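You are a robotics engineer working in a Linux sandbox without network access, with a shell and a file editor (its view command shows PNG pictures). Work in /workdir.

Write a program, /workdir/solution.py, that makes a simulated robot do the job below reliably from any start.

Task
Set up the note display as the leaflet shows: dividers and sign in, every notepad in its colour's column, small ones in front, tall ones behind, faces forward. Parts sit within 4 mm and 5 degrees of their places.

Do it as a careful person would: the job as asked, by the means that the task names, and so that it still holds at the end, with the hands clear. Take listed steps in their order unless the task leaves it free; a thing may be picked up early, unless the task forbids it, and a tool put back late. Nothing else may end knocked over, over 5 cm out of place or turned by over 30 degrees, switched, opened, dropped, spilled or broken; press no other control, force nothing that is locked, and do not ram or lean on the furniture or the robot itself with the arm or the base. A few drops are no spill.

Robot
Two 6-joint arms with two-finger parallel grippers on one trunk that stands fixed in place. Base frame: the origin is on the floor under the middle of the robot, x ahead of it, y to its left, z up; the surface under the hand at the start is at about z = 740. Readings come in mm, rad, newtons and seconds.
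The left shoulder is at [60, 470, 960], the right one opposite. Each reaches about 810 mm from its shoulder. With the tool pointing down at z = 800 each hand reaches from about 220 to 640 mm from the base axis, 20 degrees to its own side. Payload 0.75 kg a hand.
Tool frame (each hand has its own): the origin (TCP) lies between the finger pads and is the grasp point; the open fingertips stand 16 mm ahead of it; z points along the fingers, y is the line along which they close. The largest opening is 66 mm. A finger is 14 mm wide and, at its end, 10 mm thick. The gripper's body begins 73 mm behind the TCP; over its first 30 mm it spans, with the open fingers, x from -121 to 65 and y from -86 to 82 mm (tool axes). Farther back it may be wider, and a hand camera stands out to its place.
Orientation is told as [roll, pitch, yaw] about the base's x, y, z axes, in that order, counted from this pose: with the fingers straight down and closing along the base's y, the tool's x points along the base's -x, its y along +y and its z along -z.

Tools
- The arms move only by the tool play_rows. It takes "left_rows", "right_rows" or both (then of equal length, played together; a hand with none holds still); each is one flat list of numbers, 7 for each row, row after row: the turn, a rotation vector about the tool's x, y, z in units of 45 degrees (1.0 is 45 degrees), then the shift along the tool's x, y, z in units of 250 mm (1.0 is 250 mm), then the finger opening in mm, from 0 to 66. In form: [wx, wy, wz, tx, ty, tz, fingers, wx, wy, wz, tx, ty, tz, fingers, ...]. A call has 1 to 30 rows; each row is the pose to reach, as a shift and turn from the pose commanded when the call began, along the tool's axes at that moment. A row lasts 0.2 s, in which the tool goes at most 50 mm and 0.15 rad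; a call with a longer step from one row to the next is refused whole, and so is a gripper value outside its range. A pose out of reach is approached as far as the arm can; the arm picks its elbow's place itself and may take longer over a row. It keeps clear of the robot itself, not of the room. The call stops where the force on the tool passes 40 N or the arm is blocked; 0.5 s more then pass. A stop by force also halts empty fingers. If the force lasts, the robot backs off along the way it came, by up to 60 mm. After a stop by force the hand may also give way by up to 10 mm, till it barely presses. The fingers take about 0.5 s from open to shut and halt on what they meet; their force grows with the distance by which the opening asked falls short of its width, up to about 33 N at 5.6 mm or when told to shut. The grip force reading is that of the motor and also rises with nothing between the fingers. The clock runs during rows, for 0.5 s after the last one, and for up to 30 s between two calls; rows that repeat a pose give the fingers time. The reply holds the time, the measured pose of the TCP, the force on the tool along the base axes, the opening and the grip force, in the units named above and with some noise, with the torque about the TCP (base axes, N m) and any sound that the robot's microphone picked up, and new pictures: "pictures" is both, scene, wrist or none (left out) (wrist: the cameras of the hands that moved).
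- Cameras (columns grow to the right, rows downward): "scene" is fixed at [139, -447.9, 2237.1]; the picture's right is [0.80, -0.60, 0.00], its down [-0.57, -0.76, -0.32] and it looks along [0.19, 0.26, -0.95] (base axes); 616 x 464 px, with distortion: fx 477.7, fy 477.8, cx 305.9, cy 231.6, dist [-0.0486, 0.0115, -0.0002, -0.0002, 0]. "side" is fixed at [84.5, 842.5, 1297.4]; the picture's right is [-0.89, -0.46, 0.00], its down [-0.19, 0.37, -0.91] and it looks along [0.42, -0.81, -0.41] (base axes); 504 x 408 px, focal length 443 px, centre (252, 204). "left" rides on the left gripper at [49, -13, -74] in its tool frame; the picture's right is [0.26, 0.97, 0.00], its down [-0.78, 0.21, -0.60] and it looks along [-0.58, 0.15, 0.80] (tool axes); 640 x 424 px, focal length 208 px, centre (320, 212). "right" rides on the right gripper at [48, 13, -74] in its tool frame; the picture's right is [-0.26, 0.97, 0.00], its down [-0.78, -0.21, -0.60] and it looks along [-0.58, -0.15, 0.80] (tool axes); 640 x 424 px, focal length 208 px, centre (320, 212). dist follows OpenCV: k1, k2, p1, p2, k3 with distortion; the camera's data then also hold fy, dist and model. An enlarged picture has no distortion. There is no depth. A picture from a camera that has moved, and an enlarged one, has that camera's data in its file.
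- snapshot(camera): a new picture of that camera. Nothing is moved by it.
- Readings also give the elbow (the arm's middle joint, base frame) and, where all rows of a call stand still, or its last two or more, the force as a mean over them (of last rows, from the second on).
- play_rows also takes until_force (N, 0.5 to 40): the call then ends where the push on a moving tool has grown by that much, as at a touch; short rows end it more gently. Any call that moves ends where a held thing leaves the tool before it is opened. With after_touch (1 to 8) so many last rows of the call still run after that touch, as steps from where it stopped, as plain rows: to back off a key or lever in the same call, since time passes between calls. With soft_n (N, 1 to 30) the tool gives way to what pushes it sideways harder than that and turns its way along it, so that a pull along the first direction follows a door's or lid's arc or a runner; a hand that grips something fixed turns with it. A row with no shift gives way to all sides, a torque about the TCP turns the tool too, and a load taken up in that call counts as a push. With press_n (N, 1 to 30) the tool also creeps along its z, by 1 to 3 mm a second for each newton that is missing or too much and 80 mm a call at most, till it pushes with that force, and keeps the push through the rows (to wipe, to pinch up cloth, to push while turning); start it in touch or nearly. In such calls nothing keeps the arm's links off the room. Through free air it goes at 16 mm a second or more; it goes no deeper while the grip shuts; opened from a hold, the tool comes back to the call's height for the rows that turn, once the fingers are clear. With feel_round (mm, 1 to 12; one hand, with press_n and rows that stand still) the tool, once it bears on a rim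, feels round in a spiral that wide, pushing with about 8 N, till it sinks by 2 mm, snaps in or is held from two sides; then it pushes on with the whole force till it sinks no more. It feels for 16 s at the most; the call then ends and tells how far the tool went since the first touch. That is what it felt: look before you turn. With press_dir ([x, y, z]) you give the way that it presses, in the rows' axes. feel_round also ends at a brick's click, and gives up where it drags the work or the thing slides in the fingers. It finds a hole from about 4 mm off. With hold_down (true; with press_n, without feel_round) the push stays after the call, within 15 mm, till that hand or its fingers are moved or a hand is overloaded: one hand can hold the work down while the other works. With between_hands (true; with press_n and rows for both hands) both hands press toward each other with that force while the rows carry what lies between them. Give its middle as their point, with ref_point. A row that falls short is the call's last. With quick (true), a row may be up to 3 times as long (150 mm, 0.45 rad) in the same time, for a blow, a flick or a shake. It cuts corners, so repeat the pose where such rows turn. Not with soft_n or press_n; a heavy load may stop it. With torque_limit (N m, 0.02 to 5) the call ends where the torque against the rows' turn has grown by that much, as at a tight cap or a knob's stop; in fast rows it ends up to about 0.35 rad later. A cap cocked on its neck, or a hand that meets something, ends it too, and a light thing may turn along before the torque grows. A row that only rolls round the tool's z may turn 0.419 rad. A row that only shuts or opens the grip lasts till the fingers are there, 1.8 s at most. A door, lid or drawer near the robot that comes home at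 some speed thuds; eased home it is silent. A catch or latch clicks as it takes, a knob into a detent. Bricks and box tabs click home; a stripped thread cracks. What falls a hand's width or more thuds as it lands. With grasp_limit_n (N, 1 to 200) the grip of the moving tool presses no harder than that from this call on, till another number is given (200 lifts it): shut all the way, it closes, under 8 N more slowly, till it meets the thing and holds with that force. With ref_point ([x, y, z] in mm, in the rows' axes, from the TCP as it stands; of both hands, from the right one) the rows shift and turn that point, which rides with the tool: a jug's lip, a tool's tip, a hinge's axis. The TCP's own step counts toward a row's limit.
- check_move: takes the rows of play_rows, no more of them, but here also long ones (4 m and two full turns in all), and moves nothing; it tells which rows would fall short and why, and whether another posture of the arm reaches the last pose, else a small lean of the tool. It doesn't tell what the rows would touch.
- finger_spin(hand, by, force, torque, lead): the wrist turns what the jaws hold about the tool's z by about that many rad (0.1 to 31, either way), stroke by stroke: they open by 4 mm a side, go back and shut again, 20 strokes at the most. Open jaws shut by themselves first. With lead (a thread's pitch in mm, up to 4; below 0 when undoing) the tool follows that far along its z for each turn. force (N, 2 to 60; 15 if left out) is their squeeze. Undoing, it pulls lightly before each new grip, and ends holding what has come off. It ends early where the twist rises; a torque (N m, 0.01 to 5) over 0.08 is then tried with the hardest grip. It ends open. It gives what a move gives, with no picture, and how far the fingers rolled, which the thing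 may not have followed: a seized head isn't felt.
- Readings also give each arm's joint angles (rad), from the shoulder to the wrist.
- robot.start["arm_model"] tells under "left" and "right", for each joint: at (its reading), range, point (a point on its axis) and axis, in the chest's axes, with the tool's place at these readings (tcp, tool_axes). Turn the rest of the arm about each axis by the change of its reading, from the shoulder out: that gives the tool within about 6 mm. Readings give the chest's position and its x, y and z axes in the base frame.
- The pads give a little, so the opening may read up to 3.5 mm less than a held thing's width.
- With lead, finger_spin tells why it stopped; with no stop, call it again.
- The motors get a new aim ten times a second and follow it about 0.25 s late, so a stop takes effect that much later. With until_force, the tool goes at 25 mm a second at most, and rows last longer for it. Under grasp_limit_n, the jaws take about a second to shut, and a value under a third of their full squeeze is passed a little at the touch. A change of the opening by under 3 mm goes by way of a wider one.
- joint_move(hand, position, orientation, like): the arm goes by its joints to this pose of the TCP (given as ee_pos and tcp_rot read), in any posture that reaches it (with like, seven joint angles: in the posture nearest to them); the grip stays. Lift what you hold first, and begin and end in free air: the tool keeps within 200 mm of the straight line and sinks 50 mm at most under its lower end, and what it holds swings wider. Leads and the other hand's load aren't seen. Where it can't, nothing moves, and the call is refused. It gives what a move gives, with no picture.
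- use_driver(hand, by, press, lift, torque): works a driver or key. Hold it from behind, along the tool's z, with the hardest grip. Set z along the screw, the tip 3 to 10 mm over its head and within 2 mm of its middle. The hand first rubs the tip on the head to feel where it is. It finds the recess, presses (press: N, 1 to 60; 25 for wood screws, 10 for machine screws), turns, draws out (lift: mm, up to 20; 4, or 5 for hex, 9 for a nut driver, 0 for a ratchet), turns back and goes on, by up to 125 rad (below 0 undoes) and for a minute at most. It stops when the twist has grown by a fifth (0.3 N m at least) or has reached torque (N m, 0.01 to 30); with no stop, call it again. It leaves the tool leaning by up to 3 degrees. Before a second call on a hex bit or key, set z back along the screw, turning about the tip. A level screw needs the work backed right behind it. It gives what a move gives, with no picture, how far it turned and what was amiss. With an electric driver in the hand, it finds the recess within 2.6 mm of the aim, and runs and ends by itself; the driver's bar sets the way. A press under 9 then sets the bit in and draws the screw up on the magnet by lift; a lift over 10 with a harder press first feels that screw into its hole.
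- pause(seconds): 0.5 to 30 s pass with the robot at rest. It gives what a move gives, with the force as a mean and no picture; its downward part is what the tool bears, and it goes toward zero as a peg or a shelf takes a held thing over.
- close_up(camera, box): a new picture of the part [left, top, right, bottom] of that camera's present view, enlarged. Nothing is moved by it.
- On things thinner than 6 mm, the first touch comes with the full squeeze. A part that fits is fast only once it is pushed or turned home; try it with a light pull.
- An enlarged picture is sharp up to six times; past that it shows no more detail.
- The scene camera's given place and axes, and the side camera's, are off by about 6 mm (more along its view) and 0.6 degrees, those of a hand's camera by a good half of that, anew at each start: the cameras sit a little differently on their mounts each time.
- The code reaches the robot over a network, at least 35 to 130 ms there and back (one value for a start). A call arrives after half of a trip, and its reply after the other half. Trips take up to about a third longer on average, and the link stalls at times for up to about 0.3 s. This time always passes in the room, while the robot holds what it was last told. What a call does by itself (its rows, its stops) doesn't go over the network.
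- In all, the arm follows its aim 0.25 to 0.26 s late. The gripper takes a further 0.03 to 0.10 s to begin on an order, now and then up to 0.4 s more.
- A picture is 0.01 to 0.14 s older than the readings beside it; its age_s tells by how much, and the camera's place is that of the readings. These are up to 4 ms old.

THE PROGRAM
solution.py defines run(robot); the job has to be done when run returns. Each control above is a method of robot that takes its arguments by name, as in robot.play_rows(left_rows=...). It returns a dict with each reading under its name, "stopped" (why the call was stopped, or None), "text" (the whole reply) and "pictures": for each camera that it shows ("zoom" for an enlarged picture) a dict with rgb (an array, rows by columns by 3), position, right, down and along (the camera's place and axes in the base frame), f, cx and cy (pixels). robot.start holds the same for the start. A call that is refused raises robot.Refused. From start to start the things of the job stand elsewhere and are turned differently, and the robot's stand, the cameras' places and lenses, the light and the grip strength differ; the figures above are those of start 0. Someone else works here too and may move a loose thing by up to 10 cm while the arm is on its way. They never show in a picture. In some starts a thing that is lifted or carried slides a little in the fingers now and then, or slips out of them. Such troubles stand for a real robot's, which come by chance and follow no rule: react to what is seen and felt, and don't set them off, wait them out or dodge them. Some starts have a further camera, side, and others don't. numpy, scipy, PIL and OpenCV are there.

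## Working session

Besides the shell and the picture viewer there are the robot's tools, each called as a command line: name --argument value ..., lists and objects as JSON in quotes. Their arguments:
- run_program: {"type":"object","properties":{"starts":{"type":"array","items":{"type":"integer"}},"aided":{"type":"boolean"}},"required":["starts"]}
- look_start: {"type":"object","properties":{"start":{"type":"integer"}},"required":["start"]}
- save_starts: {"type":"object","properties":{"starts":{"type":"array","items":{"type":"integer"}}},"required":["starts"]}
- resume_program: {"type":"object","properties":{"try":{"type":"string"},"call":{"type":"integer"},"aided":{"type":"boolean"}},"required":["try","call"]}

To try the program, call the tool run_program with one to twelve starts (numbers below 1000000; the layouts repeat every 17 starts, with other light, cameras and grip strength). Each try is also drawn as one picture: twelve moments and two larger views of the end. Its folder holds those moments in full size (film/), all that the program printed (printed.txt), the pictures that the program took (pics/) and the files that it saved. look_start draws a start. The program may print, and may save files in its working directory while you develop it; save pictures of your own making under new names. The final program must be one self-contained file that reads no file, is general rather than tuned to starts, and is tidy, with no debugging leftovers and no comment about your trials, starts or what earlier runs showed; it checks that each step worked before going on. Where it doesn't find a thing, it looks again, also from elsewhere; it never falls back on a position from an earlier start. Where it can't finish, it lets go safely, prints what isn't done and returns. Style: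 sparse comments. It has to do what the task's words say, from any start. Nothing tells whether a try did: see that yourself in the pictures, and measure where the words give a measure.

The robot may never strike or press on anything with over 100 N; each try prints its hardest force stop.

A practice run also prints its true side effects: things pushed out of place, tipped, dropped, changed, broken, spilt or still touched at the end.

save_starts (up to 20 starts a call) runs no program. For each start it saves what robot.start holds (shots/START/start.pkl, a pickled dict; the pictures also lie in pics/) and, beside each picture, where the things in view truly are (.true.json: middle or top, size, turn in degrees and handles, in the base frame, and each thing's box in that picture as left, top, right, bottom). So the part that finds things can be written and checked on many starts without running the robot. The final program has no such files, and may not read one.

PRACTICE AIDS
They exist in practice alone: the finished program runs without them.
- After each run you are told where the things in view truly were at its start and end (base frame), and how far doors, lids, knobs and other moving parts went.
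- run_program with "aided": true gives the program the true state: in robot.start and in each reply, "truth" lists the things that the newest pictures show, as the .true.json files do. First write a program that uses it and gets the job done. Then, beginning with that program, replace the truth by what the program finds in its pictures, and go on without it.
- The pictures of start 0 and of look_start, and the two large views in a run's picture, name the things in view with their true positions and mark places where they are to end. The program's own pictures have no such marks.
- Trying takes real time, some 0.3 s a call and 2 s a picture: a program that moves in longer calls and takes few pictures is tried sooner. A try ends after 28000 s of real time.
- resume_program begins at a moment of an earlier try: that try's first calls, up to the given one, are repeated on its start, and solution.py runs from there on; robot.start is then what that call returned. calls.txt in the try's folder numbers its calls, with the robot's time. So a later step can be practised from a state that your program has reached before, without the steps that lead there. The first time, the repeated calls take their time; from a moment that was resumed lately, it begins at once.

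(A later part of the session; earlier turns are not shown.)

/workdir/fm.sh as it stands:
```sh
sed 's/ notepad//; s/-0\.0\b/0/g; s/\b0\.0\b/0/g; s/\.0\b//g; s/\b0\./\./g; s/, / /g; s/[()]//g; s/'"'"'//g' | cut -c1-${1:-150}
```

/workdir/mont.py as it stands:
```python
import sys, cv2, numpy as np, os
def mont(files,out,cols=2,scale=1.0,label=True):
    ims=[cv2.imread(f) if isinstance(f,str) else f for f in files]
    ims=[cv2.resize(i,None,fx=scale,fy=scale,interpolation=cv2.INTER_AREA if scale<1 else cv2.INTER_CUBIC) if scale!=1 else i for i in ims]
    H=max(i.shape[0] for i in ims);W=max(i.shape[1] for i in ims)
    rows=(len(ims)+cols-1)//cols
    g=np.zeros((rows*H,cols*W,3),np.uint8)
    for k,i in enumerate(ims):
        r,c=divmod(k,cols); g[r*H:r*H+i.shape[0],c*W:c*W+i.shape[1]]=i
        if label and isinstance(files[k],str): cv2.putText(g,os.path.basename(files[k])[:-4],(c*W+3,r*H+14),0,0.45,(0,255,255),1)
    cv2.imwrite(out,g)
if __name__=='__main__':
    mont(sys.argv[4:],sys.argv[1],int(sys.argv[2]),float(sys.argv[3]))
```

View /workdir/v/a.png

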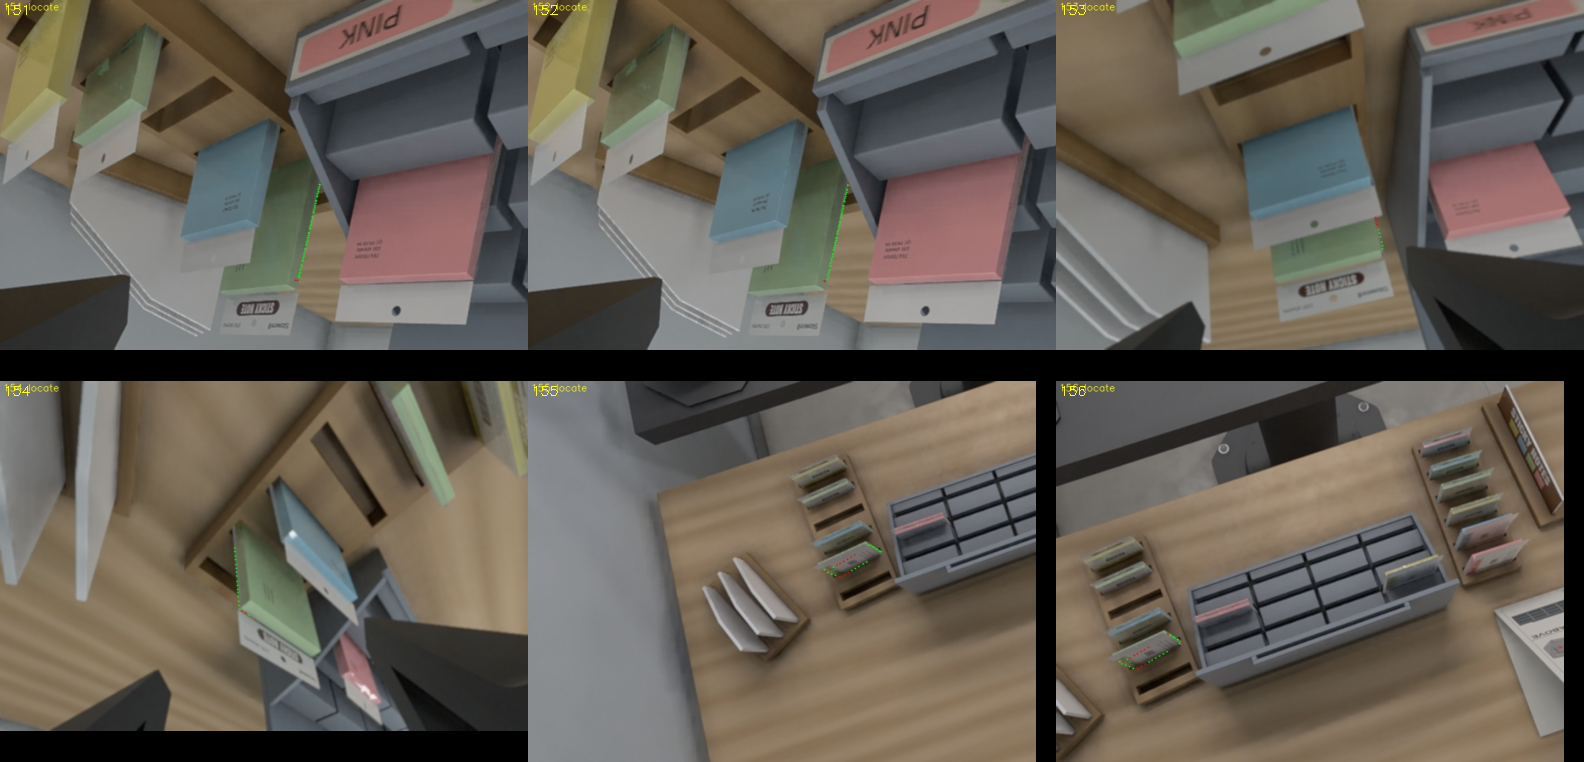

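```bash
cd /workdir && for s in 5 8; do grep -E '^(  locate|  review|PLAN|FOUND)' runs/036_start$s/trace.txt | ./fm.sh 170 | grep -A3 -B3 'locate.*square' | grep -vE 'review.* 0 \[0 0 0 0 0 0' | head -6; done; cat src/y_dev.py
```

```text
  locate blue square [-.26 1.36 .92] [.4 -35.5 1.7 415.6 -399.7 760] [76 77 78 79 80 81]
FOUND blue square 1.36 astray [.4 -35.5 1.7 415.6 -399.7 760] T[-3.4 .1 -.1]
PLAN blue square 11.22 |r tilt 20 lean -4 roll 1 th .5 at [2 -12 89] [-1.9 2.5]
--
  locate blue square [-.26 1.39] [.7 -35.5 2.1 419.4 -399.4 759.9] [92 93 94 95 96 97]
FOUND blue square 1.39 astray [.7 -35.5 2.1 419.4 -399.4 759.9] T[-3.5 .1 -.2]
  locate pink square [.23 1.31] [1.4 35.2 -3.9 481.2 -335.3 759.3] [76 77 78 79 80 81]
FOUND pink square 1.31 astray [1.4 35.2 -3.9 481.2 -335.3 759.3] T[-.3 -.4 -.6]
--
  locate pink square [.21 1.31] [1.4 35.1 -3.9 481.3 -335.3 759.2] [90 91 92 93 94 95]
FOUND pink square 1.31 astray [1.4 35.1 -3.9 481.3 -335.3 759.2] T[-.3 -.4 -.6]
--


import time, pickle, os, re
np.set_printoptions(suppress=True, linewidth=200)
T00 = time.process_time()
LOGF = open('trace.txt', 'w') if os.path.basename(os.getcwd()) != 'workdir' else None
def trace(*a):
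    a = [str(x).replace("np.float64", "") if isinstance(x, list) else x for x in a]
    print(file=LOGF, flush=True, *[np.round(x, 1).tolist() if isinstance(x, np.ndarray) else round(float(x), 2) if isinstance(x, (float, np.floating)) else x for x in a])
def deg(T):
    return untwist(T) * np.repeat([1 / DEG, 1], 3)
SHOT = [0]
def overlay(tag, view, bodies, only=None, sc=1.5):
    im = (255 * (np.clip(view.image[:, :, ::-1], 0, 255) / 255) ** .7).astype(np.uint8); im = cv2.resize(im, None, fx=sc, fy=sc, interpolation=cv2.INTER_CUBIC)
    m = Marks(view, bodies, 5, only)
    if len(m.px):
        o, w = m.edges(3); ok = ((np.abs(o) < 1.2) & (w > .1)).any(1)
        for p, k in zip(m.px, ok): cv2.circle(im, tuple(int(v) for v in np.round(((p + .5) * sc - .5) * 16)), 14, (0, 255, 0) if k else (0, 0, 255), -1, cv2.LINE_AA, 4)
    SHOT[0] += 1; os.makedirs('ov', exist_ok=True); cv2.putText(im, '%d %s' % (SHOT[0], tag), (5, 18), 0, .6, (0, 255, 255), 1, cv2.LINE_AA)
    cv2.imwrite('ov/%03d.jpg' % SHOT[0], im)
    return SHOT[0]
MOVES = []
TRUTH = {}
class Spy:
    def __init__(self, robot): self._r = robot; TRUTH['n'] = 0
    def __getattr__(self, name):
        f = getattr(self._r, name)
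        if name in ('start', 'Refused'): return f
        def call(**k):
            r = f(**k); TRUTH['n'] += 1
            if name in ('snapshot', 'close_up'): TRUTH['pics'] = TRUTH.get('pics', 0) + 1
            if r.get('truth'):
                t = r['truth']; t = t['things'] if isinstance(t, dict) else t
                if name == 'snapshot' and k.get('camera') == 'scene' or 'pictures' in r and r['pictures']: TRUTH.setdefault('log', []).append(t)
            return r
        return call
def truth_error(node):
    if 'log' not in TRUTH or not hasattr(node, 'kind'): return ''
    c = apply(node.world(), [{'tall': .1, 'square': 0, 'small': 0}.get(node.kind, 0), 0, {'tall': 66.2, 'square': 50.3, 'small': 37.7, 'divider': 59, 'sign': 42.3}[node.kind]])
    D = node.goal.parent.T
    c = c - D[:3, 3] + [round((D[0, 3] - 25) / 50) * 50 + 25, round((D[1, 3] + 90) / 50) * 50 - 90, 740]
    for t in TRUTH['log'][:-5:-1]:
        d = [c - x['centre'] for x in t if node.kind in x['name']]
        if d and min(map(norm, d)) < 25: return 'T' + str(min(d, key=norm).round(1).tolist())
    return 'T?'
def dump():
    pickle.dump(MOVES, open('moves.pkl', 'wb')); pickle.dump(STATES, open('states.pkl', 'wb'))
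STATES = []
def all_nodes(w):
    return [w.scene, w.display] + w.racks + w.parts + [p.goal for p in w.parts] + [n for a in w.arms for n in a.bodies + [a.camera]]
def state_of(w):
    N = all_nodes(w)
    return [None if n is None else (n.T.copy(), None if n.parent is None else N.index(n.parent), n.colour) for n in N]
def remember(w, views, before, free=()):
    N = all_nodes(w)
    STATES.append(dict(shot=SHOT[0], call=TRUTH.get('n'), views=[(v.n, N.index(v.camera)) for v in views], before=before, after=state_of(w),
                       free=[(N.index(n), L) for n, L in free], truth=TRUTH.get('log', [])[-len(views):], held=[a.held and N.index(a.held) for a in w.arms]))
def describe(g):
    z = g.T[:3, 2]
    return '|%s tilt %d lean %d roll %d th %.1f at %s' % (g.arm.hand[0], round(np.arctan2(z[1], -z[2]) / DEG), round(np.arcsin(z[0]) / DEG), np.sign(g.T[0, 1]), g.thick, apply(g.T, (0, 0, 16)).round().astype(int).tolist())
def true_of(part):
    if 'log' not in TRUTH: return ''
    c = apply(part.world(), part.middle)
    t = min((x for x in TRUTH['log'][-1] if part.kind in x['name']), key=lambda x: norm(c - x['centre']), default=None)
    return t and (t['centre'], t['yaw'], t['tilt'])
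```

```bash
cd /workdir && python3 mont.py v/a.png 4 0.45 runs/036_start5/ov/07[6-9].jpg runs/036_start8/ov/07[6-9].jpg
```

```text
(no output)
```

View /workdir/v/a.png

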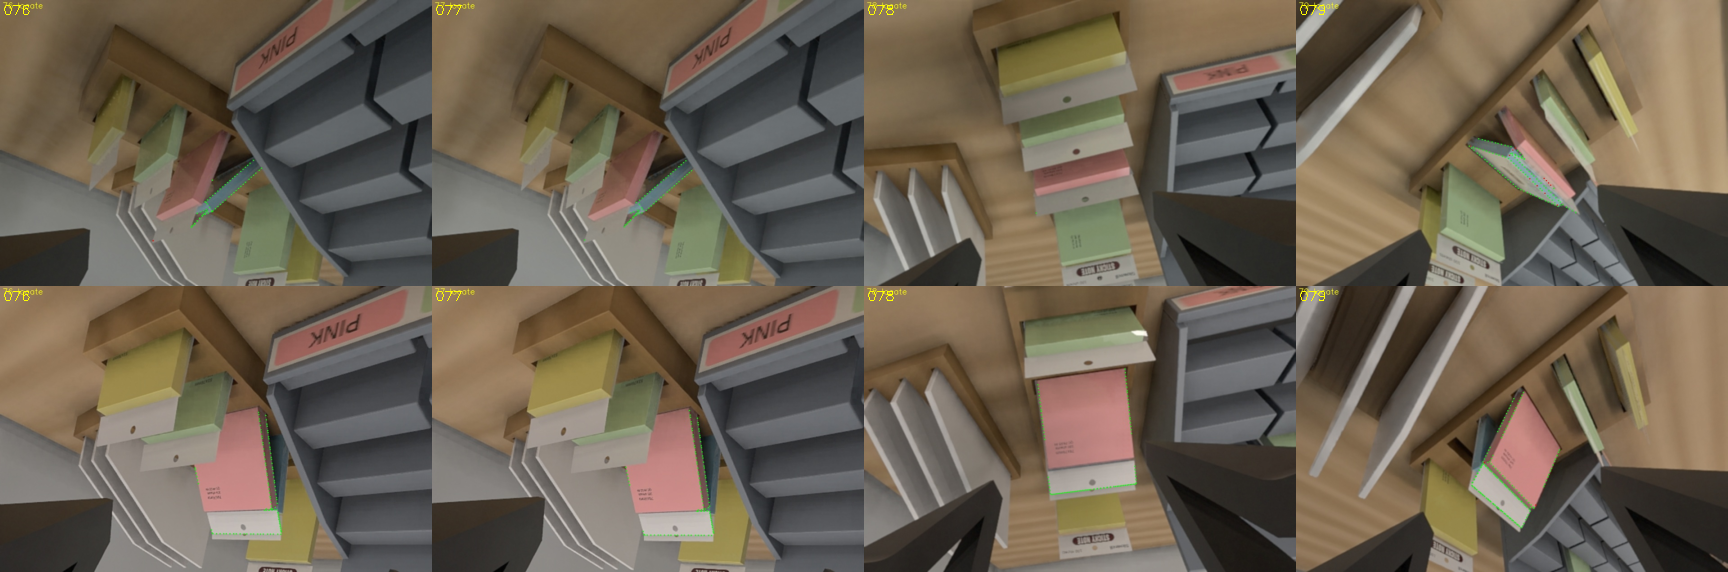

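```bash
cd /workdir && cat src/c_vision.py
```

```text
# ---------------------------------------------------------------- pictures

PAINT = {
    'wood': (150, 115, 75), 'rack': (105, 72, 38), 'case': (105, 113, 125), 'floor': (42, 40, 38),
    'hole': (40, 27, 15), 'white': (205, 203, 198), 'finger': (35, 35, 35), 'print': (60, 32, 26),
    'yellow': (190, 180, 75), 'blue': (115, 170, 195), 'green': (145, 190, 125), 'pink': (215, 125, 130),
}
CHROMA = np.eye(3) - 1 / 3


class View:
    """A picture and the frame of the camera that took it."""

    def __init__(self, picture, camera):
        self.camera, self.f = camera, float(picture['f'])
        self.centre = np.array([picture['cx'], picture['cy']]) - .5
        rgb = np.ascontiguousarray(picture['rgb'][:, :, :3])
        if picture.get('dist') is not None:
            K = np.array([[self.f, 0, self.centre[0]], [0, self.f, self.centre[1]], [0, 0, 1]])
            rgb = cv2.undistort(rgb, K, np.array(picture['dist'], float))
        self.size = np.array(rgb.shape[1::-1])
        self.image = cv2.GaussianBlur(rgb.astype(np.float32), (0, 0), .7)
        self._gaps, self.hiders = None, []
        self.n = TRUTH.get('pics', 0) - 1  # dev

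    def freeze(self, arms):
        """Keeps the camera and the arms as they are now, so that the view holds after they have moved."""
        self.camera = Node(self.camera.world())
        self.hiders = [Node(node.world(), None, node.shape) for arm in arms for node in arm.bodies]
        return self

    def project(self, local):
        return local[..., :2] / np.maximum(local[..., 2:], 1e-3) * self.f + self.centre

    def pixel(self, points):
        return self.project(apply(inv(self.camera.world()), points))

    def rays(self, px):
        return np.c_[(px - self.centre) / self.f, np.ones(len(px))] @ self.camera.world()[:3, :3].T

    def inside(self, px, margin=3):
        return ((px > margin) & (px < self.size - 1 - margin)).all(-1)

    def colours(self, px):
        grid = px.reshape(len(px), -1, 2).astype(np.float32)
        got = cv2.remap(self.image, grid[..., 0], grid[..., 1], cv2.INTER_LINEAR, borderMode=cv2.BORDER_REPLICATE)
        return got.reshape(px.shape[:-1] + (3,))

    def gaps(self):
        """For 16 directions of rising brightness, and 8 without sign, the distance to the next such edge."""
        if self._gaps is None:
            soft = np.log(cv2.GaussianBlur(self.image, (0, 0), .7) + 15)
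            gx, gy = (cv2.Sobel(soft, cv2.CV_32F, *d) / 8 for d in ((1, 0), (0, 1)))
            dx, dy = gx[..., 0], gy[..., 0]
            for k in (1, 2):
                steeper = gx[..., k] ** 2 + gy[..., k] ** 2 > dx ** 2 + dy ** 2
                dx, dy = np.where(steeper, gx[..., k], dx), np.where(steeper, gy[..., k], dy)
            y, x = np.nonzero(cv2.Canny((dx * 4000).astype(np.int16), (dy * 4000).astype(np.int16), 50, 100, L2gradient=True))
            dx, dy = dx[y, x], dy[y, x]
            angle = np.arctan2(dy, dx) + np.pi * (dx * gx[y, x].sum(1) + dy * gy[y, x].sum(1) < 0)
            self._gaps = np.full((24, self.size[1] + 2, self.size[0] + 2), 255, np.uint8)
            for k in range(16):
                blank, like = np.ones(soft.shape[:2], np.uint8), np.cos(angle - k * np.pi / 8) > .945
                blank[y[like], x[like]] = 0
                self._gaps[k, 1:-1, 1:-1] = cv2.convertScaleAbs(np.minimum(cv2.distanceTransform(blank, cv2.DIST_L2, 3), 64), alpha=4, beta=-.4)
            self._gaps[16:] = np.minimum(self._gaps[:8], self._gaps[8:16])
        return self._gaps


def close_view(robot, name, wide, points, least=.2):
    """An enlarged picture of the part of a view that holds these points."""
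    px = wide.pixel(points)
    lo, hi = np.clip(px.min(0), 0, wide.size), np.clip(px.max(0), 0, wide.size)
    half = wide.size * np.clip(((hi - lo) / wide.size).max(), least, 1) / 2
    middle = np.clip((lo + hi) / 2, half, wide.size - half)
    reply = robot.close_up(camera=name, box=np.round(np.r_[middle - half, middle + half]).astype(int).tolist())
    return View(reply['pictures']['zoom'], wide.camera)


def cast(origin, rays, bodies):
    """Where rays first meet the bodies: distance in ray lengths, body, solid and the face's normal."""
    n = len(rays)
    depth, body, solid, normal = np.full(n, np.inf), np.full(n, -1), np.zeros(n, int), np.tile(UP, (n, 1))
    frames, middles, halves = bounds(bodies)
    middles -= origin
    along = middles @ (rays / norm(rays, axis=1, keepdims=True)).T
    passing = np.maximum(along, 0) ** 2 >= ((middles ** 2).sum(1) - (halves ** 2).sum(1))[:, None]
    for b in np.flatnonzero(passing.any(1)):
        W, shape, near = frames[b], bodies[b].shape, np.flatnonzero(passing[b])
        o, d = (origin - W[:3, 3]) @ W[:3, :3], W[:3, :3].T @ rays[near].T + 1e-12
        t0, t1 = (shape.lo - o)[:, None] / d, (shape.hi - o)[:, None] / d
        within = np.maximum(np.minimum(t0, t1).max(0), 0) <= np.maximum(t0, t1).min(0)
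        if not within.any():
            continue
        near, planes = near[within], shape.planes
        slope = planes[..., :3] @ d[:, within] + 3e-14
        t = -(planes[..., :3] @ o + planes[..., 3])[..., None] / slope
        entering = np.where(slope < 0, t, -np.inf)
        enter = entering.max(1)
        enter[(enter > np.where(slope > 0, t, np.inf).min(1)) | (enter < 0)] = np.inf
        closer = np.flatnonzero(enter.min(0) < depth[near])
        k, hit = enter[:, closer].argmin(0), near[closer]
        depth[hit], body[hit], solid[hit] = enter[k, closer], b, k
        normal[hit] = planes[k, entering[k, :, closer].argmax(1), :3] @ W[:3, :3].T
    return depth, body, solid, normal


def stuff_at(bodies, body, solid):
    names = [node.colour if s.stuff == 'paper' else s.stuff for node in bodies for s in node.shape.solids] + [None]
    starts = np.cumsum([0] + [len(node.shape.solids) for node in bodies])
    return np.array(names, dtype='U8')[starts[body] + solid]


class Marks:
    """The points on the bodies' edges that a view should show, and the change of colour expected across each."""

    def __init__(self, view, bodies, spacing=5., only=None):
        self.view, self.bodies = view, bodies + view.hiders
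        bodies, C = self.bodies, view.camera.world()
        eye, found = C[:3, 3], []
        for b, node in enumerate(bodies):
            if only is not None and node not in only:
                continue
            s, M = node.shape, inv(C) @ node.world()
            local, ray = apply(M, s.at), s.at - inv(M)[:3, 3]
            px = view.project(local)
            length = norm(view.project(local + s.step @ M[:3, :3].T) - px, axis=1)
            ok = (s.drawn & (local[:, 2] > 15) & view.inside(px, 6) & (length * local[:, 2] > .25 * view.f)
                  & (np.minimum((ray * s.side_a).sum(1), (ray * s.side_b).sum(1)) < 0))
            i = np.flatnonzero(ok)
            i = i[np.diff(np.floor(np.cumsum(np.r_[spacing / 2, length[i]]) / spacing)) > 0]
            found.append(np.c_[np.full(len(i), b), s.owner[i], s.at[i], s.step[i]])
        found = np.vstack(found)
        self.body, self.solid = found[:, 0].astype(int), found[:, 1].astype(int)
        self.at, self.step = found[:, 2:5], found[:, 5:]
        self.update()
        rays = view.rays(self.px)
        self.keep((cast(eye, rays, bodies)[0] - self.depth) * norm(rays, axis=1) > -.6)
        rays = view.rays(np.vstack([self.px - 1.5 * self.normal, self.px + 1.5 * self.normal]))
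        depth, body, solid, normal = cast(eye, rays, bodies)
        stuff = stuff_at(bodies, body, solid)
        ground = eye + rays * ((TABLE - eye[2]) / np.minimum(rays[:, 2], -1e-6))[:, None]
        stuff[(body < 0) & (norm(ground - np.tile(self.world, (2, 1)), axis=1) < 110)] = 'wood'
        names, which = np.unique(stuff, return_inverse=True)
        paint = np.log([PAINT.get(n, (np.nan,) * 3) for n in names]).reshape(-1, 3)[which] + .3 * (np.clip(normal[:, 2:], -.5, 1) - 1)
        (sa, sb), (na, nb), (pa, pb), (da, db) = (np.split(a, 2) for a in (stuff, normal, paint, depth))
        own = stuff_at(bodies, self.body, self.solid)
        flat = (sa == sb) & ((na * nb).sum(1) > .9)
        hidden = (sa == 'mask') | (sb == 'mask') | (((sa == 'finger') | (sb == 'finger')) & (own != 'finger'))
        self.change = np.nan_to_num(pb - pa)
        self.change[(sa == sb) & (np.abs(na[:, 2] - nb[:, 2]) < .5)] = 0
        self.change[sa == 'finger'], self.change[sb == 'finger'] = 1, -1
        self.keep(~hidden & ~(flat & (np.abs(np.minimum(da, 1e5) - np.minimum(db, 1e5)) < 8))
                  & ~((sa == 'finger') & (sb == 'finger')))

    def keep(self, which):
        for name in ('body', 'solid', 'at', 'step', 'world', 'depth', 'px', 'normal', 'change'):
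            if hasattr(self, name):
                setattr(self, name, getattr(self, name)[which])

    def update(self):
        W = np.array([node.world() for node in self.bodies])[self.body]
        self.world = np.einsum('nij,nj->ni', W[:, :3, :3], self.at) + W[:, :3, 3]
        local = apply(inv(self.view.camera.world()), self.world)
        self.depth, self.px = local[:, 2], self.view.project(local)
        along = self.view.pixel(self.world + .1 * np.einsum('nij,nj->ni', W[:, :3, :3], self.step)) - self.px
        self.normal = along[:, ::-1] * [-1, 1] / norm(along, axis=1, keepdims=True)

    def kinds(self):
        """Which of the view's maps of gaps each point belongs to."""
        bright = self.change.mean(1)
        turned = np.arctan2(self.normal[:, 1], self.normal[:, 0]) + np.pi * (bright < 0)
        kind = np.round(turned / (np.pi / 8)).astype(int) % 16
        return np.where(np.abs(bright) > .25, kind, 16 + kind % 8)

    def motion(self, free):
        """How far each point moves in the picture for each free way of the frames."""
        view, columns = self.view, []
        C = view.camera.world()
        for node, L in free:
            W = node.world()
            sign = np.array([b.under(node) for b in self.bodies], float)[self.body] - view.camera.under(node)
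            w, v = (W[:3, :3] @ L[:3]).T, (W[:3, :3] @ L[3:]).T
            columns.append((np.cross(w[None], (self.world - W[:3, 3])[:, None]) + v) * sign[:, None, None])
        d = np.concatenate(columns, 1) @ C[:3, :3]
        return (view.f * d[..., :2] - (self.px - view.centre)[:, None] * d[..., 2:]) / self.depth[:, None, None]

    def edges(self, reach):
        """The edges that cross each point's normal: their offsets and how well they suit."""
        s = np.arange(-reach - 3, reach + 3.1, .5)
        line = self.px[:, None] + s[:, None] * self.normal[:, None]
        along = self.normal[:, None, ::-1] * [1, -1]
        strip = sum(self.view.colours(line + a * along) for a in (-2, -1, 0, 1, 2)) / 5
        slope = norm(strip[:, 2:] - strip[:, :-2], axis=2)
        a, b, c = slope[:, 2:-4], slope[:, 3:-3], slope[:, 4:-2]
        offset = s[4:-4] + .25 * np.clip((c - a) / np.maximum(2 * b - a - c, 1e-6), -1, 1)
        change = np.log((strip[:, 7:-1] + 10) / (strip[:, 1:-7] + 10))
        strength = b / (strip[:, 4:-4].mean(2) + 15)
        weight = np.where((b >= a) & (b > c) & (strength > .015), strength / (strength + .06), 0)
        scale = CHROMA + .6 / 3
        seen, meant = change @ scale, (self.change @ scale)[:, None]
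        size = norm(meant, axis=2)
        agree = (seen * meant).sum(2) / (norm(seen, axis=2) * size + 1e-9)
        weight *= np.where(size > .05, np.clip(.55 + .7 * agree, .05, 1), .7) * self.view.inside(line[:, 4:-4], 2)
        best = np.argsort(-weight, 1)[:, :5]
        return np.take_along_axis(offset, best, 1), np.take_along_axis(weight, best, 1)


class Fit:
    """Moves free frames, each with its spread, till the bodies' edges lie on those of the views."""

    def __init__(self, views, bodies, free, only=None):
        self.views, self.bodies, self.free, self.only = views, bodies, free, only
        self.rest = [node.T.copy() for node, L in free]
        self.cuts = np.cumsum([0] + [L.shape[1] for node, L in free])
        self.d = np.zeros(self.cuts[-1])
        self.score, self.hits = 0., []
        self.cov = np.eye(len(self.d))

    def set(self, d):
        self.d = d
        for (node, L), T, a, b in zip(self.free, self.rest, self.cuts, self.cuts[1:]):
            node.T = T @ twist(L @ d[a:b])

    def marks(self, spacing):
        found = [Marks(view, self.bodies, spacing, self.only) for view in self.views]
        return [m for m in found if len(m.px)]

    def guesses(self, count=4, tries=6000, spacing=9., width=1.3):
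        """The best few values of the free frames by distance to edges of like direction, with their scores."""
        marks = self.marks(spacing)
        if not marks:
            return []
        rng = np.random.default_rng(0)
        parts = []
        for m in marks:
            m.keep(rng.permutation(len(m.px))[:350])
            parts.append((m, m.motion(self.free), m.kinds()))
        J = np.concatenate([j for m, j, kind in parts])
        gain, axes = np.linalg.eigh(np.einsum('nki,nli->kl', J, J) / len(J))
        gain = np.sqrt(np.maximum(gain, 1e-9))

        def rate(D, radius):
            table = np.exp(-.5 * (np.arange(256) / 4 / radius) ** 2).astype(np.float32)
            total = 0
            for m, j, kind in parts:
                gaps = m.view.gaps()
                x, y = (np.clip(m.px[:, i] + 1.5 + (D - self.d) @ j[..., i].T, 0, m.view.size[i] + 1).astype(np.int32)
                        for i in (0, 1))
                total = total + table[gaps[kind, y, x]].sum(1)
            return total / len(J) - .002 * (D ** 2).sum(1)

        radius = np.clip(gain.max() / 5, 1.5, 5)
        D = self.d + rng.normal(size=(tries, len(gain))) * width * np.minimum(1, gain / radius) @ axes.T
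        while True:
            order = np.argsort(-rate(D, radius))[:600]
            kept = []
            for d in D[order]:
                if all(norm((d - k) @ axes * gain) > 2.2 * radius for k in kept):
                    kept.append(d)
                    if len(kept) == 3 * count:
                        break
            if radius < 1.3:
                kept = np.array(kept[:count])
                return list(zip(rate(kept, radius), kept))
            step = np.minimum(.7 * radius / gain, .6)
            D = np.vstack([k + np.vstack([0 * k, rng.normal(size=(200, len(gain))) * step @ axes.T]) for k in kept])
            radius *= .72

    def refine(self, reaches=(6, 3), spacing=5.):
        for reach in reaches:
            marks = self.marks(spacing)
            if not marks:
                self.score, self.hits = 0., []
                return self
            J = np.concatenate([np.einsum('nki,ni->nk', m.motion(self.free), m.normal) for m in marks])
            offset, weight = (np.concatenate(a) for a in zip(*(m.edges(reach) for m in marks)))
            noise = np.concatenate([np.hypot(.6, .2 * m.view.f / m.depth) for m in marks])
            step = np.zeros(len(self.d))
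            for wide in np.r_[np.linspace(reach * .45, 0, 7), 0, 0]:
                miss = offset - (J @ step)[:, None]
                sigma = np.hypot(noise, wide)
                like = weight * np.exp(-.5 * (miss / sigma[:, None]) ** 2)
                like /= like.sum(1, keepdims=True) + .12
                w = 1 / (2.5 * sigma) ** 2
                H = J.T @ (J * (w * like.sum(1))[:, None]) + np.eye(len(step))
                step += np.linalg.solve(H, J.T @ (w * (like * miss).sum(1)) - self.d - step)
            self.set(self.d + step)
        self.cov, self.score = np.linalg.inv(H), like.sum(1).mean()
        self.hits = list(zip(marks, np.split(like.sum(1), np.cumsum([len(m.px) for m in marks]))))
        return self

    def share(self, nodes, camera=None):
        """The share of these bodies' edges that lie on edges of the pictures (of one camera, if given)."""
        wanted = np.array([body in nodes for body in self.bodies])
        hits = np.concatenate([[]] + [hit[wanted[m.body]] for m, hit in self.hits if camera in (None, m.view.camera)])
        return hits.sum() / (len(hits) + 2)

    def search(self, count=3, **options):
        results = []
        for d in [self.d] + [d for rating, d in self.guesses(count, **options)]:
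            self.set(d)
            self.refine((5, 3), 9.)
            results.append((self.score - .002 * self.d @ self.d, self.d))
        self.set(max(results, key=lambda r: r[0])[1])
        return self.refine((4, 3))

    def spread_of(self, node):
        k = [n for n, L in self.free].index(node)
        a, b = self.cuts[k:k + 2]
        return self.free[k][1] @ np.linalg.cholesky(self.cov[a:b, a:b])


def best_fit(views, bodies, part, doubt, starts):
    """The best of the fits of one part from these poses."""
    rated = []
    for T in starts:
        part.T = T
        fit = Fit(views, bodies, [(part, doubt)], [part])
        rated.append((max(fit.guesses(1, 1500) + [(0, None)], key=lambda g: g[0])[0] if len(starts) > 3 else 0, len(rated), fit))
    found = []
    for rating, i, fit in sorted(rated, reverse=True)[:3]:
        fit.set(fit.d)
        found.append((fit.search().share([part]), i, fit))
    fit = max(found)[2]
    fit.set(fit.d)
    return fit


def comb(view, root, bodies, xs, ys, yaws, step=4., count=5):
    """Looks over a patch of the table for a thing that stands on it, puts it there and gives the score."""
    grid = np.array(list(itertools.product(np.arange(*xs, step), np.arange(*ys, step), [0])), np.float32)
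    middle, C, found = grid.mean(0), view.camera.world(), []
    radius = .6 * step * view.f / norm(C[:3, 3] - middle - TABLE * UP)
    table = np.exp(-.5 * (np.arange(256) / 4 / radius) ** 2).astype(np.float32)
    offsets = ((grid - middle) @ C[:3, :3]).astype(np.float32)[:, None]
    for yaw in yaws:
        root.T = shift(middle[0], middle[1], TABLE) @ turn(z=yaw)
        m = Marks(view, bodies, 7.)
        if not len(m.px):
            continue
        m.keep(np.random.default_rng(0).permutation(len(m.px))[:220])
        px = view.project(apply(inv(C), m.world).astype(np.float32) + offsets)
        x, y = (np.clip(px[..., i] + 1.5, 0, view.size[i] + 1).astype(np.int32) for i in (0, 1))
        rating = table[view.gaps()[m.kinds(), y, x]].mean(1)
        found += [(rating[i], *grid[i, :2], yaw) for i in np.argsort(-rating)[:30]]
    kept, results = [], [(0., root.T)]
    for rating, x, y, yaw in sorted(found, reverse=True):
        if len(kept) < count and all(np.hypot(x - a, y - b) + 2 * abs(yaw - c) > 14 for a, b, c in kept):
            kept.append((x, y, yaw))
            root.T = shift(x, y, TABLE) @ turn(z=yaw)
            results.append((Fit([view], bodies, [(root, spread((.5, .5, 3), 5))]).refine((5, 3, 3)).score, root.T))
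    score, root.T = max(results, key=lambda r: r[0])
    return score
```

```bash
cd /workdir && cat src/a_geom.py
```

```text
"""Sets up the note display: dividers, tall, square and small notepads, then the sign.

Lengths are in mm. Every thing is a set of convex solids; their edges are fitted to the pictures, which
gives the true place of a hand, of what it holds and of the slot that this goes into.
"""
import itertools
import math

import cv2
import numpy as np
from scipy.linalg import block_diag, cho_factor, cho_solve
from scipy.spatial import ConvexHull
from scipy.spatial.transform import Rotation

# ---------------------------------------------------------------- poses

DEG = np.pi / 180
UP = np.array([0., 0., 1.])
norm = np.linalg.norm


def rot(v):
    angle = math.hypot(*v) + 1e-12
    x, y, z = (float(k) / angle for k in v)
    s, c = math.sin(angle), math.cos(angle)
    t = 1 - c
    return np.array([[t * x * x + c, t * x * y - s * z, t * x * z + s * y],
                     [t * x * y + s * z, t * y * y + c, t * y * z - s * x],
                     [t * x * z - s * y, t * y * z + s * x, t * z * z + c]])


def rotvec(R):
    return Rotation.from_matrix(R[:3, :3]).as_rotvec()


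def pose(R=None, p=(0, 0, 0)):
    T = np.eye(4)
    if R is not None:
        T[:3, :3] = R
    T[:3, 3] = p
    return T


def shift(x=0, y=0, z=0):
    return pose(None, (x, y, z))


def turn(x=0, y=0, z=0):
    return pose(rot(np.array([x, y, z]) * DEG))


def inv(T):
    return pose(T[:3, :3].T, -T[:3, :3].T @ T[:3, 3])


def twist(v):
    return pose(rot(v[:3]), v[3:])


def untwist(T):
    return np.r_[rotvec(T), T[:3, 3]]


def apply(T, points):
    return np.asarray(points, float) @ T[:3, :3].T + T[:3, 3]


def blend(A, B, s):
    return A @ twist(untwist(inv(A) @ B) * s)


def spread(degrees, mm, about=(0, 0, 0)):
    """The standard deviations of a pose as a matrix with one column for each way in which it is free."""
    s = np.r_[np.broadcast_to(degrees, 3) * DEG, np.broadcast_to(mm, 3)]
    L = np.eye(6)
    L[3:, :3] = np.cross(np.eye(3), about)
    return (L * s)[:, s > 0]


def widened(A, B):
    return np.linalg.cholesky(A @ A.T + B @ B.T)


def aimed(z, y, p):
    z = z / norm(z)
    x = np.cross(y, z) / norm(np.cross(y, z))
    return pose(np.c_[x, np.cross(z, x), z], p)


def raised(T, height):
    return shift(z=height) @ T


# ---------------------------------------------------------------- solids

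class Solid:
    def __init__(self, points, stuff, drawn=True):
        self.points, self.stuff, self.drawn = np.array(points, float), stuff, drawn
        planes = []
        for e in ConvexHull(self.points).equations:
            if not any(np.abs(e - p).max() < 1e-4 for p in planes):
                planes.append(e)
        self.planes = np.array(planes)
        on = np.abs(self.points @ self.planes[:, :3].T + self.planes[:, 3]) < 1e-4
        self.edges = []
        for i, j in itertools.combinations(range(len(on)), 2):
            both = self.planes[on[i] & on[j], :3]
            if len(both) >= 2 and both[0] @ both[1] < 0.995:
                self.edges.append((i, j, both[0], both[1]))


def box(x, y, z, stuff, drawn=True):
    return Solid(list(itertools.product(x, y, z)), stuff, drawn)


class Shape:
    """Solids, with points along their edges."""

    def __init__(self, solids, step=1.5):
        self.solids = solids
        most = max(len(s.planes) for s in solids)
        self.planes = np.array([np.resize(s.planes, (most, 4)) for s in solids])
        rows = []
        for k, s in enumerate(solids):
            for i, j, a, b in s.edges:
                d = s.points[j] - s.points[i]
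                n = max(2, int(norm(d) / step))
                for t in (np.arange(n) + .5) / n:
                    rows.append(np.r_[s.points[i] + t * d, d / n, a, b, k, i, j, t])
        rows = np.array(rows)
        self.at, self.step, self.side_a, self.side_b = np.split(rows[:, :12], 4, axis=1)
        self.owner = rows[:, 12].astype(int)
        self.source = rows[:, 13:]
        self.drawn = np.array([s.drawn for s in solids])[self.owner]
        corners = np.vstack([s.points for s in solids])
        self.lo, self.hi = corners.min(0), corners.max(0)
        self.probes = np.vstack([corners, self.at[::4]])


class Node:
    """A frame, fixed to its parent, that may carry a shape."""

    def __init__(self, T, parent=None, shape=None):
        self.T, self.parent, self.shape = T, parent, shape
        self.colour = None

    def world(self):
        return self.T if self.parent is None else self.parent.world() @ self.T

    def under(self, other):
        return self is other or (self.parent is not None and self.parent.under(other))

    def attach(self, parent):
        T = self.world()
        self.parent, self.T = parent, T if parent is None else inv(parent.world()) @ T


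def bounds(nodes):
    """The bodies' poses, and the middles and half sizes of upright boxes round them."""
    W = np.array([node.world() for node in nodes])
    lo, hi = np.array([(node.shape.lo, node.shape.hi) for node in nodes]).transpose(1, 0, 2)[..., None]
    return W, (W[:, :3, :3] @ (lo + hi))[..., 0] / 2 + W[:, :3, 3], (np.abs(W[:, :3, :3]) @ (hi - lo))[..., 0] / 2


def clearance(these, those, far=25.):
    """The least distance between two sets of bodies, up to far."""
    (A, middle_a, half_a), (B, middle_b, half_b) = bounds(these), bounds(those)
    apart = (np.abs(middle_a[:, None] - middle_b) - half_a[:, None] - half_b).max(2)
    for i, j in zip(*np.unravel_index(np.argsort(apart, None), apart.shape)):
        if apart[i, j] > max(far, 0):
            break
        for one, other, T in ((these[i], those[j], inv(B[j]) @ A[i]), (those[j], these[i], inv(A[i]) @ B[j])):
            p, shape = apply(T, one.shape.probes), other.shape
            p = p[np.maximum(shape.lo - p, p - shape.hi).max(1) < far]
            if len(p):
                depths = (shape.planes.reshape(-1, 4) @ np.vstack([p.T, np.ones(len(p))])).reshape(len(shape.planes), -1, len(p))
                far = min(far, depths.max(1).min())
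    return far
```

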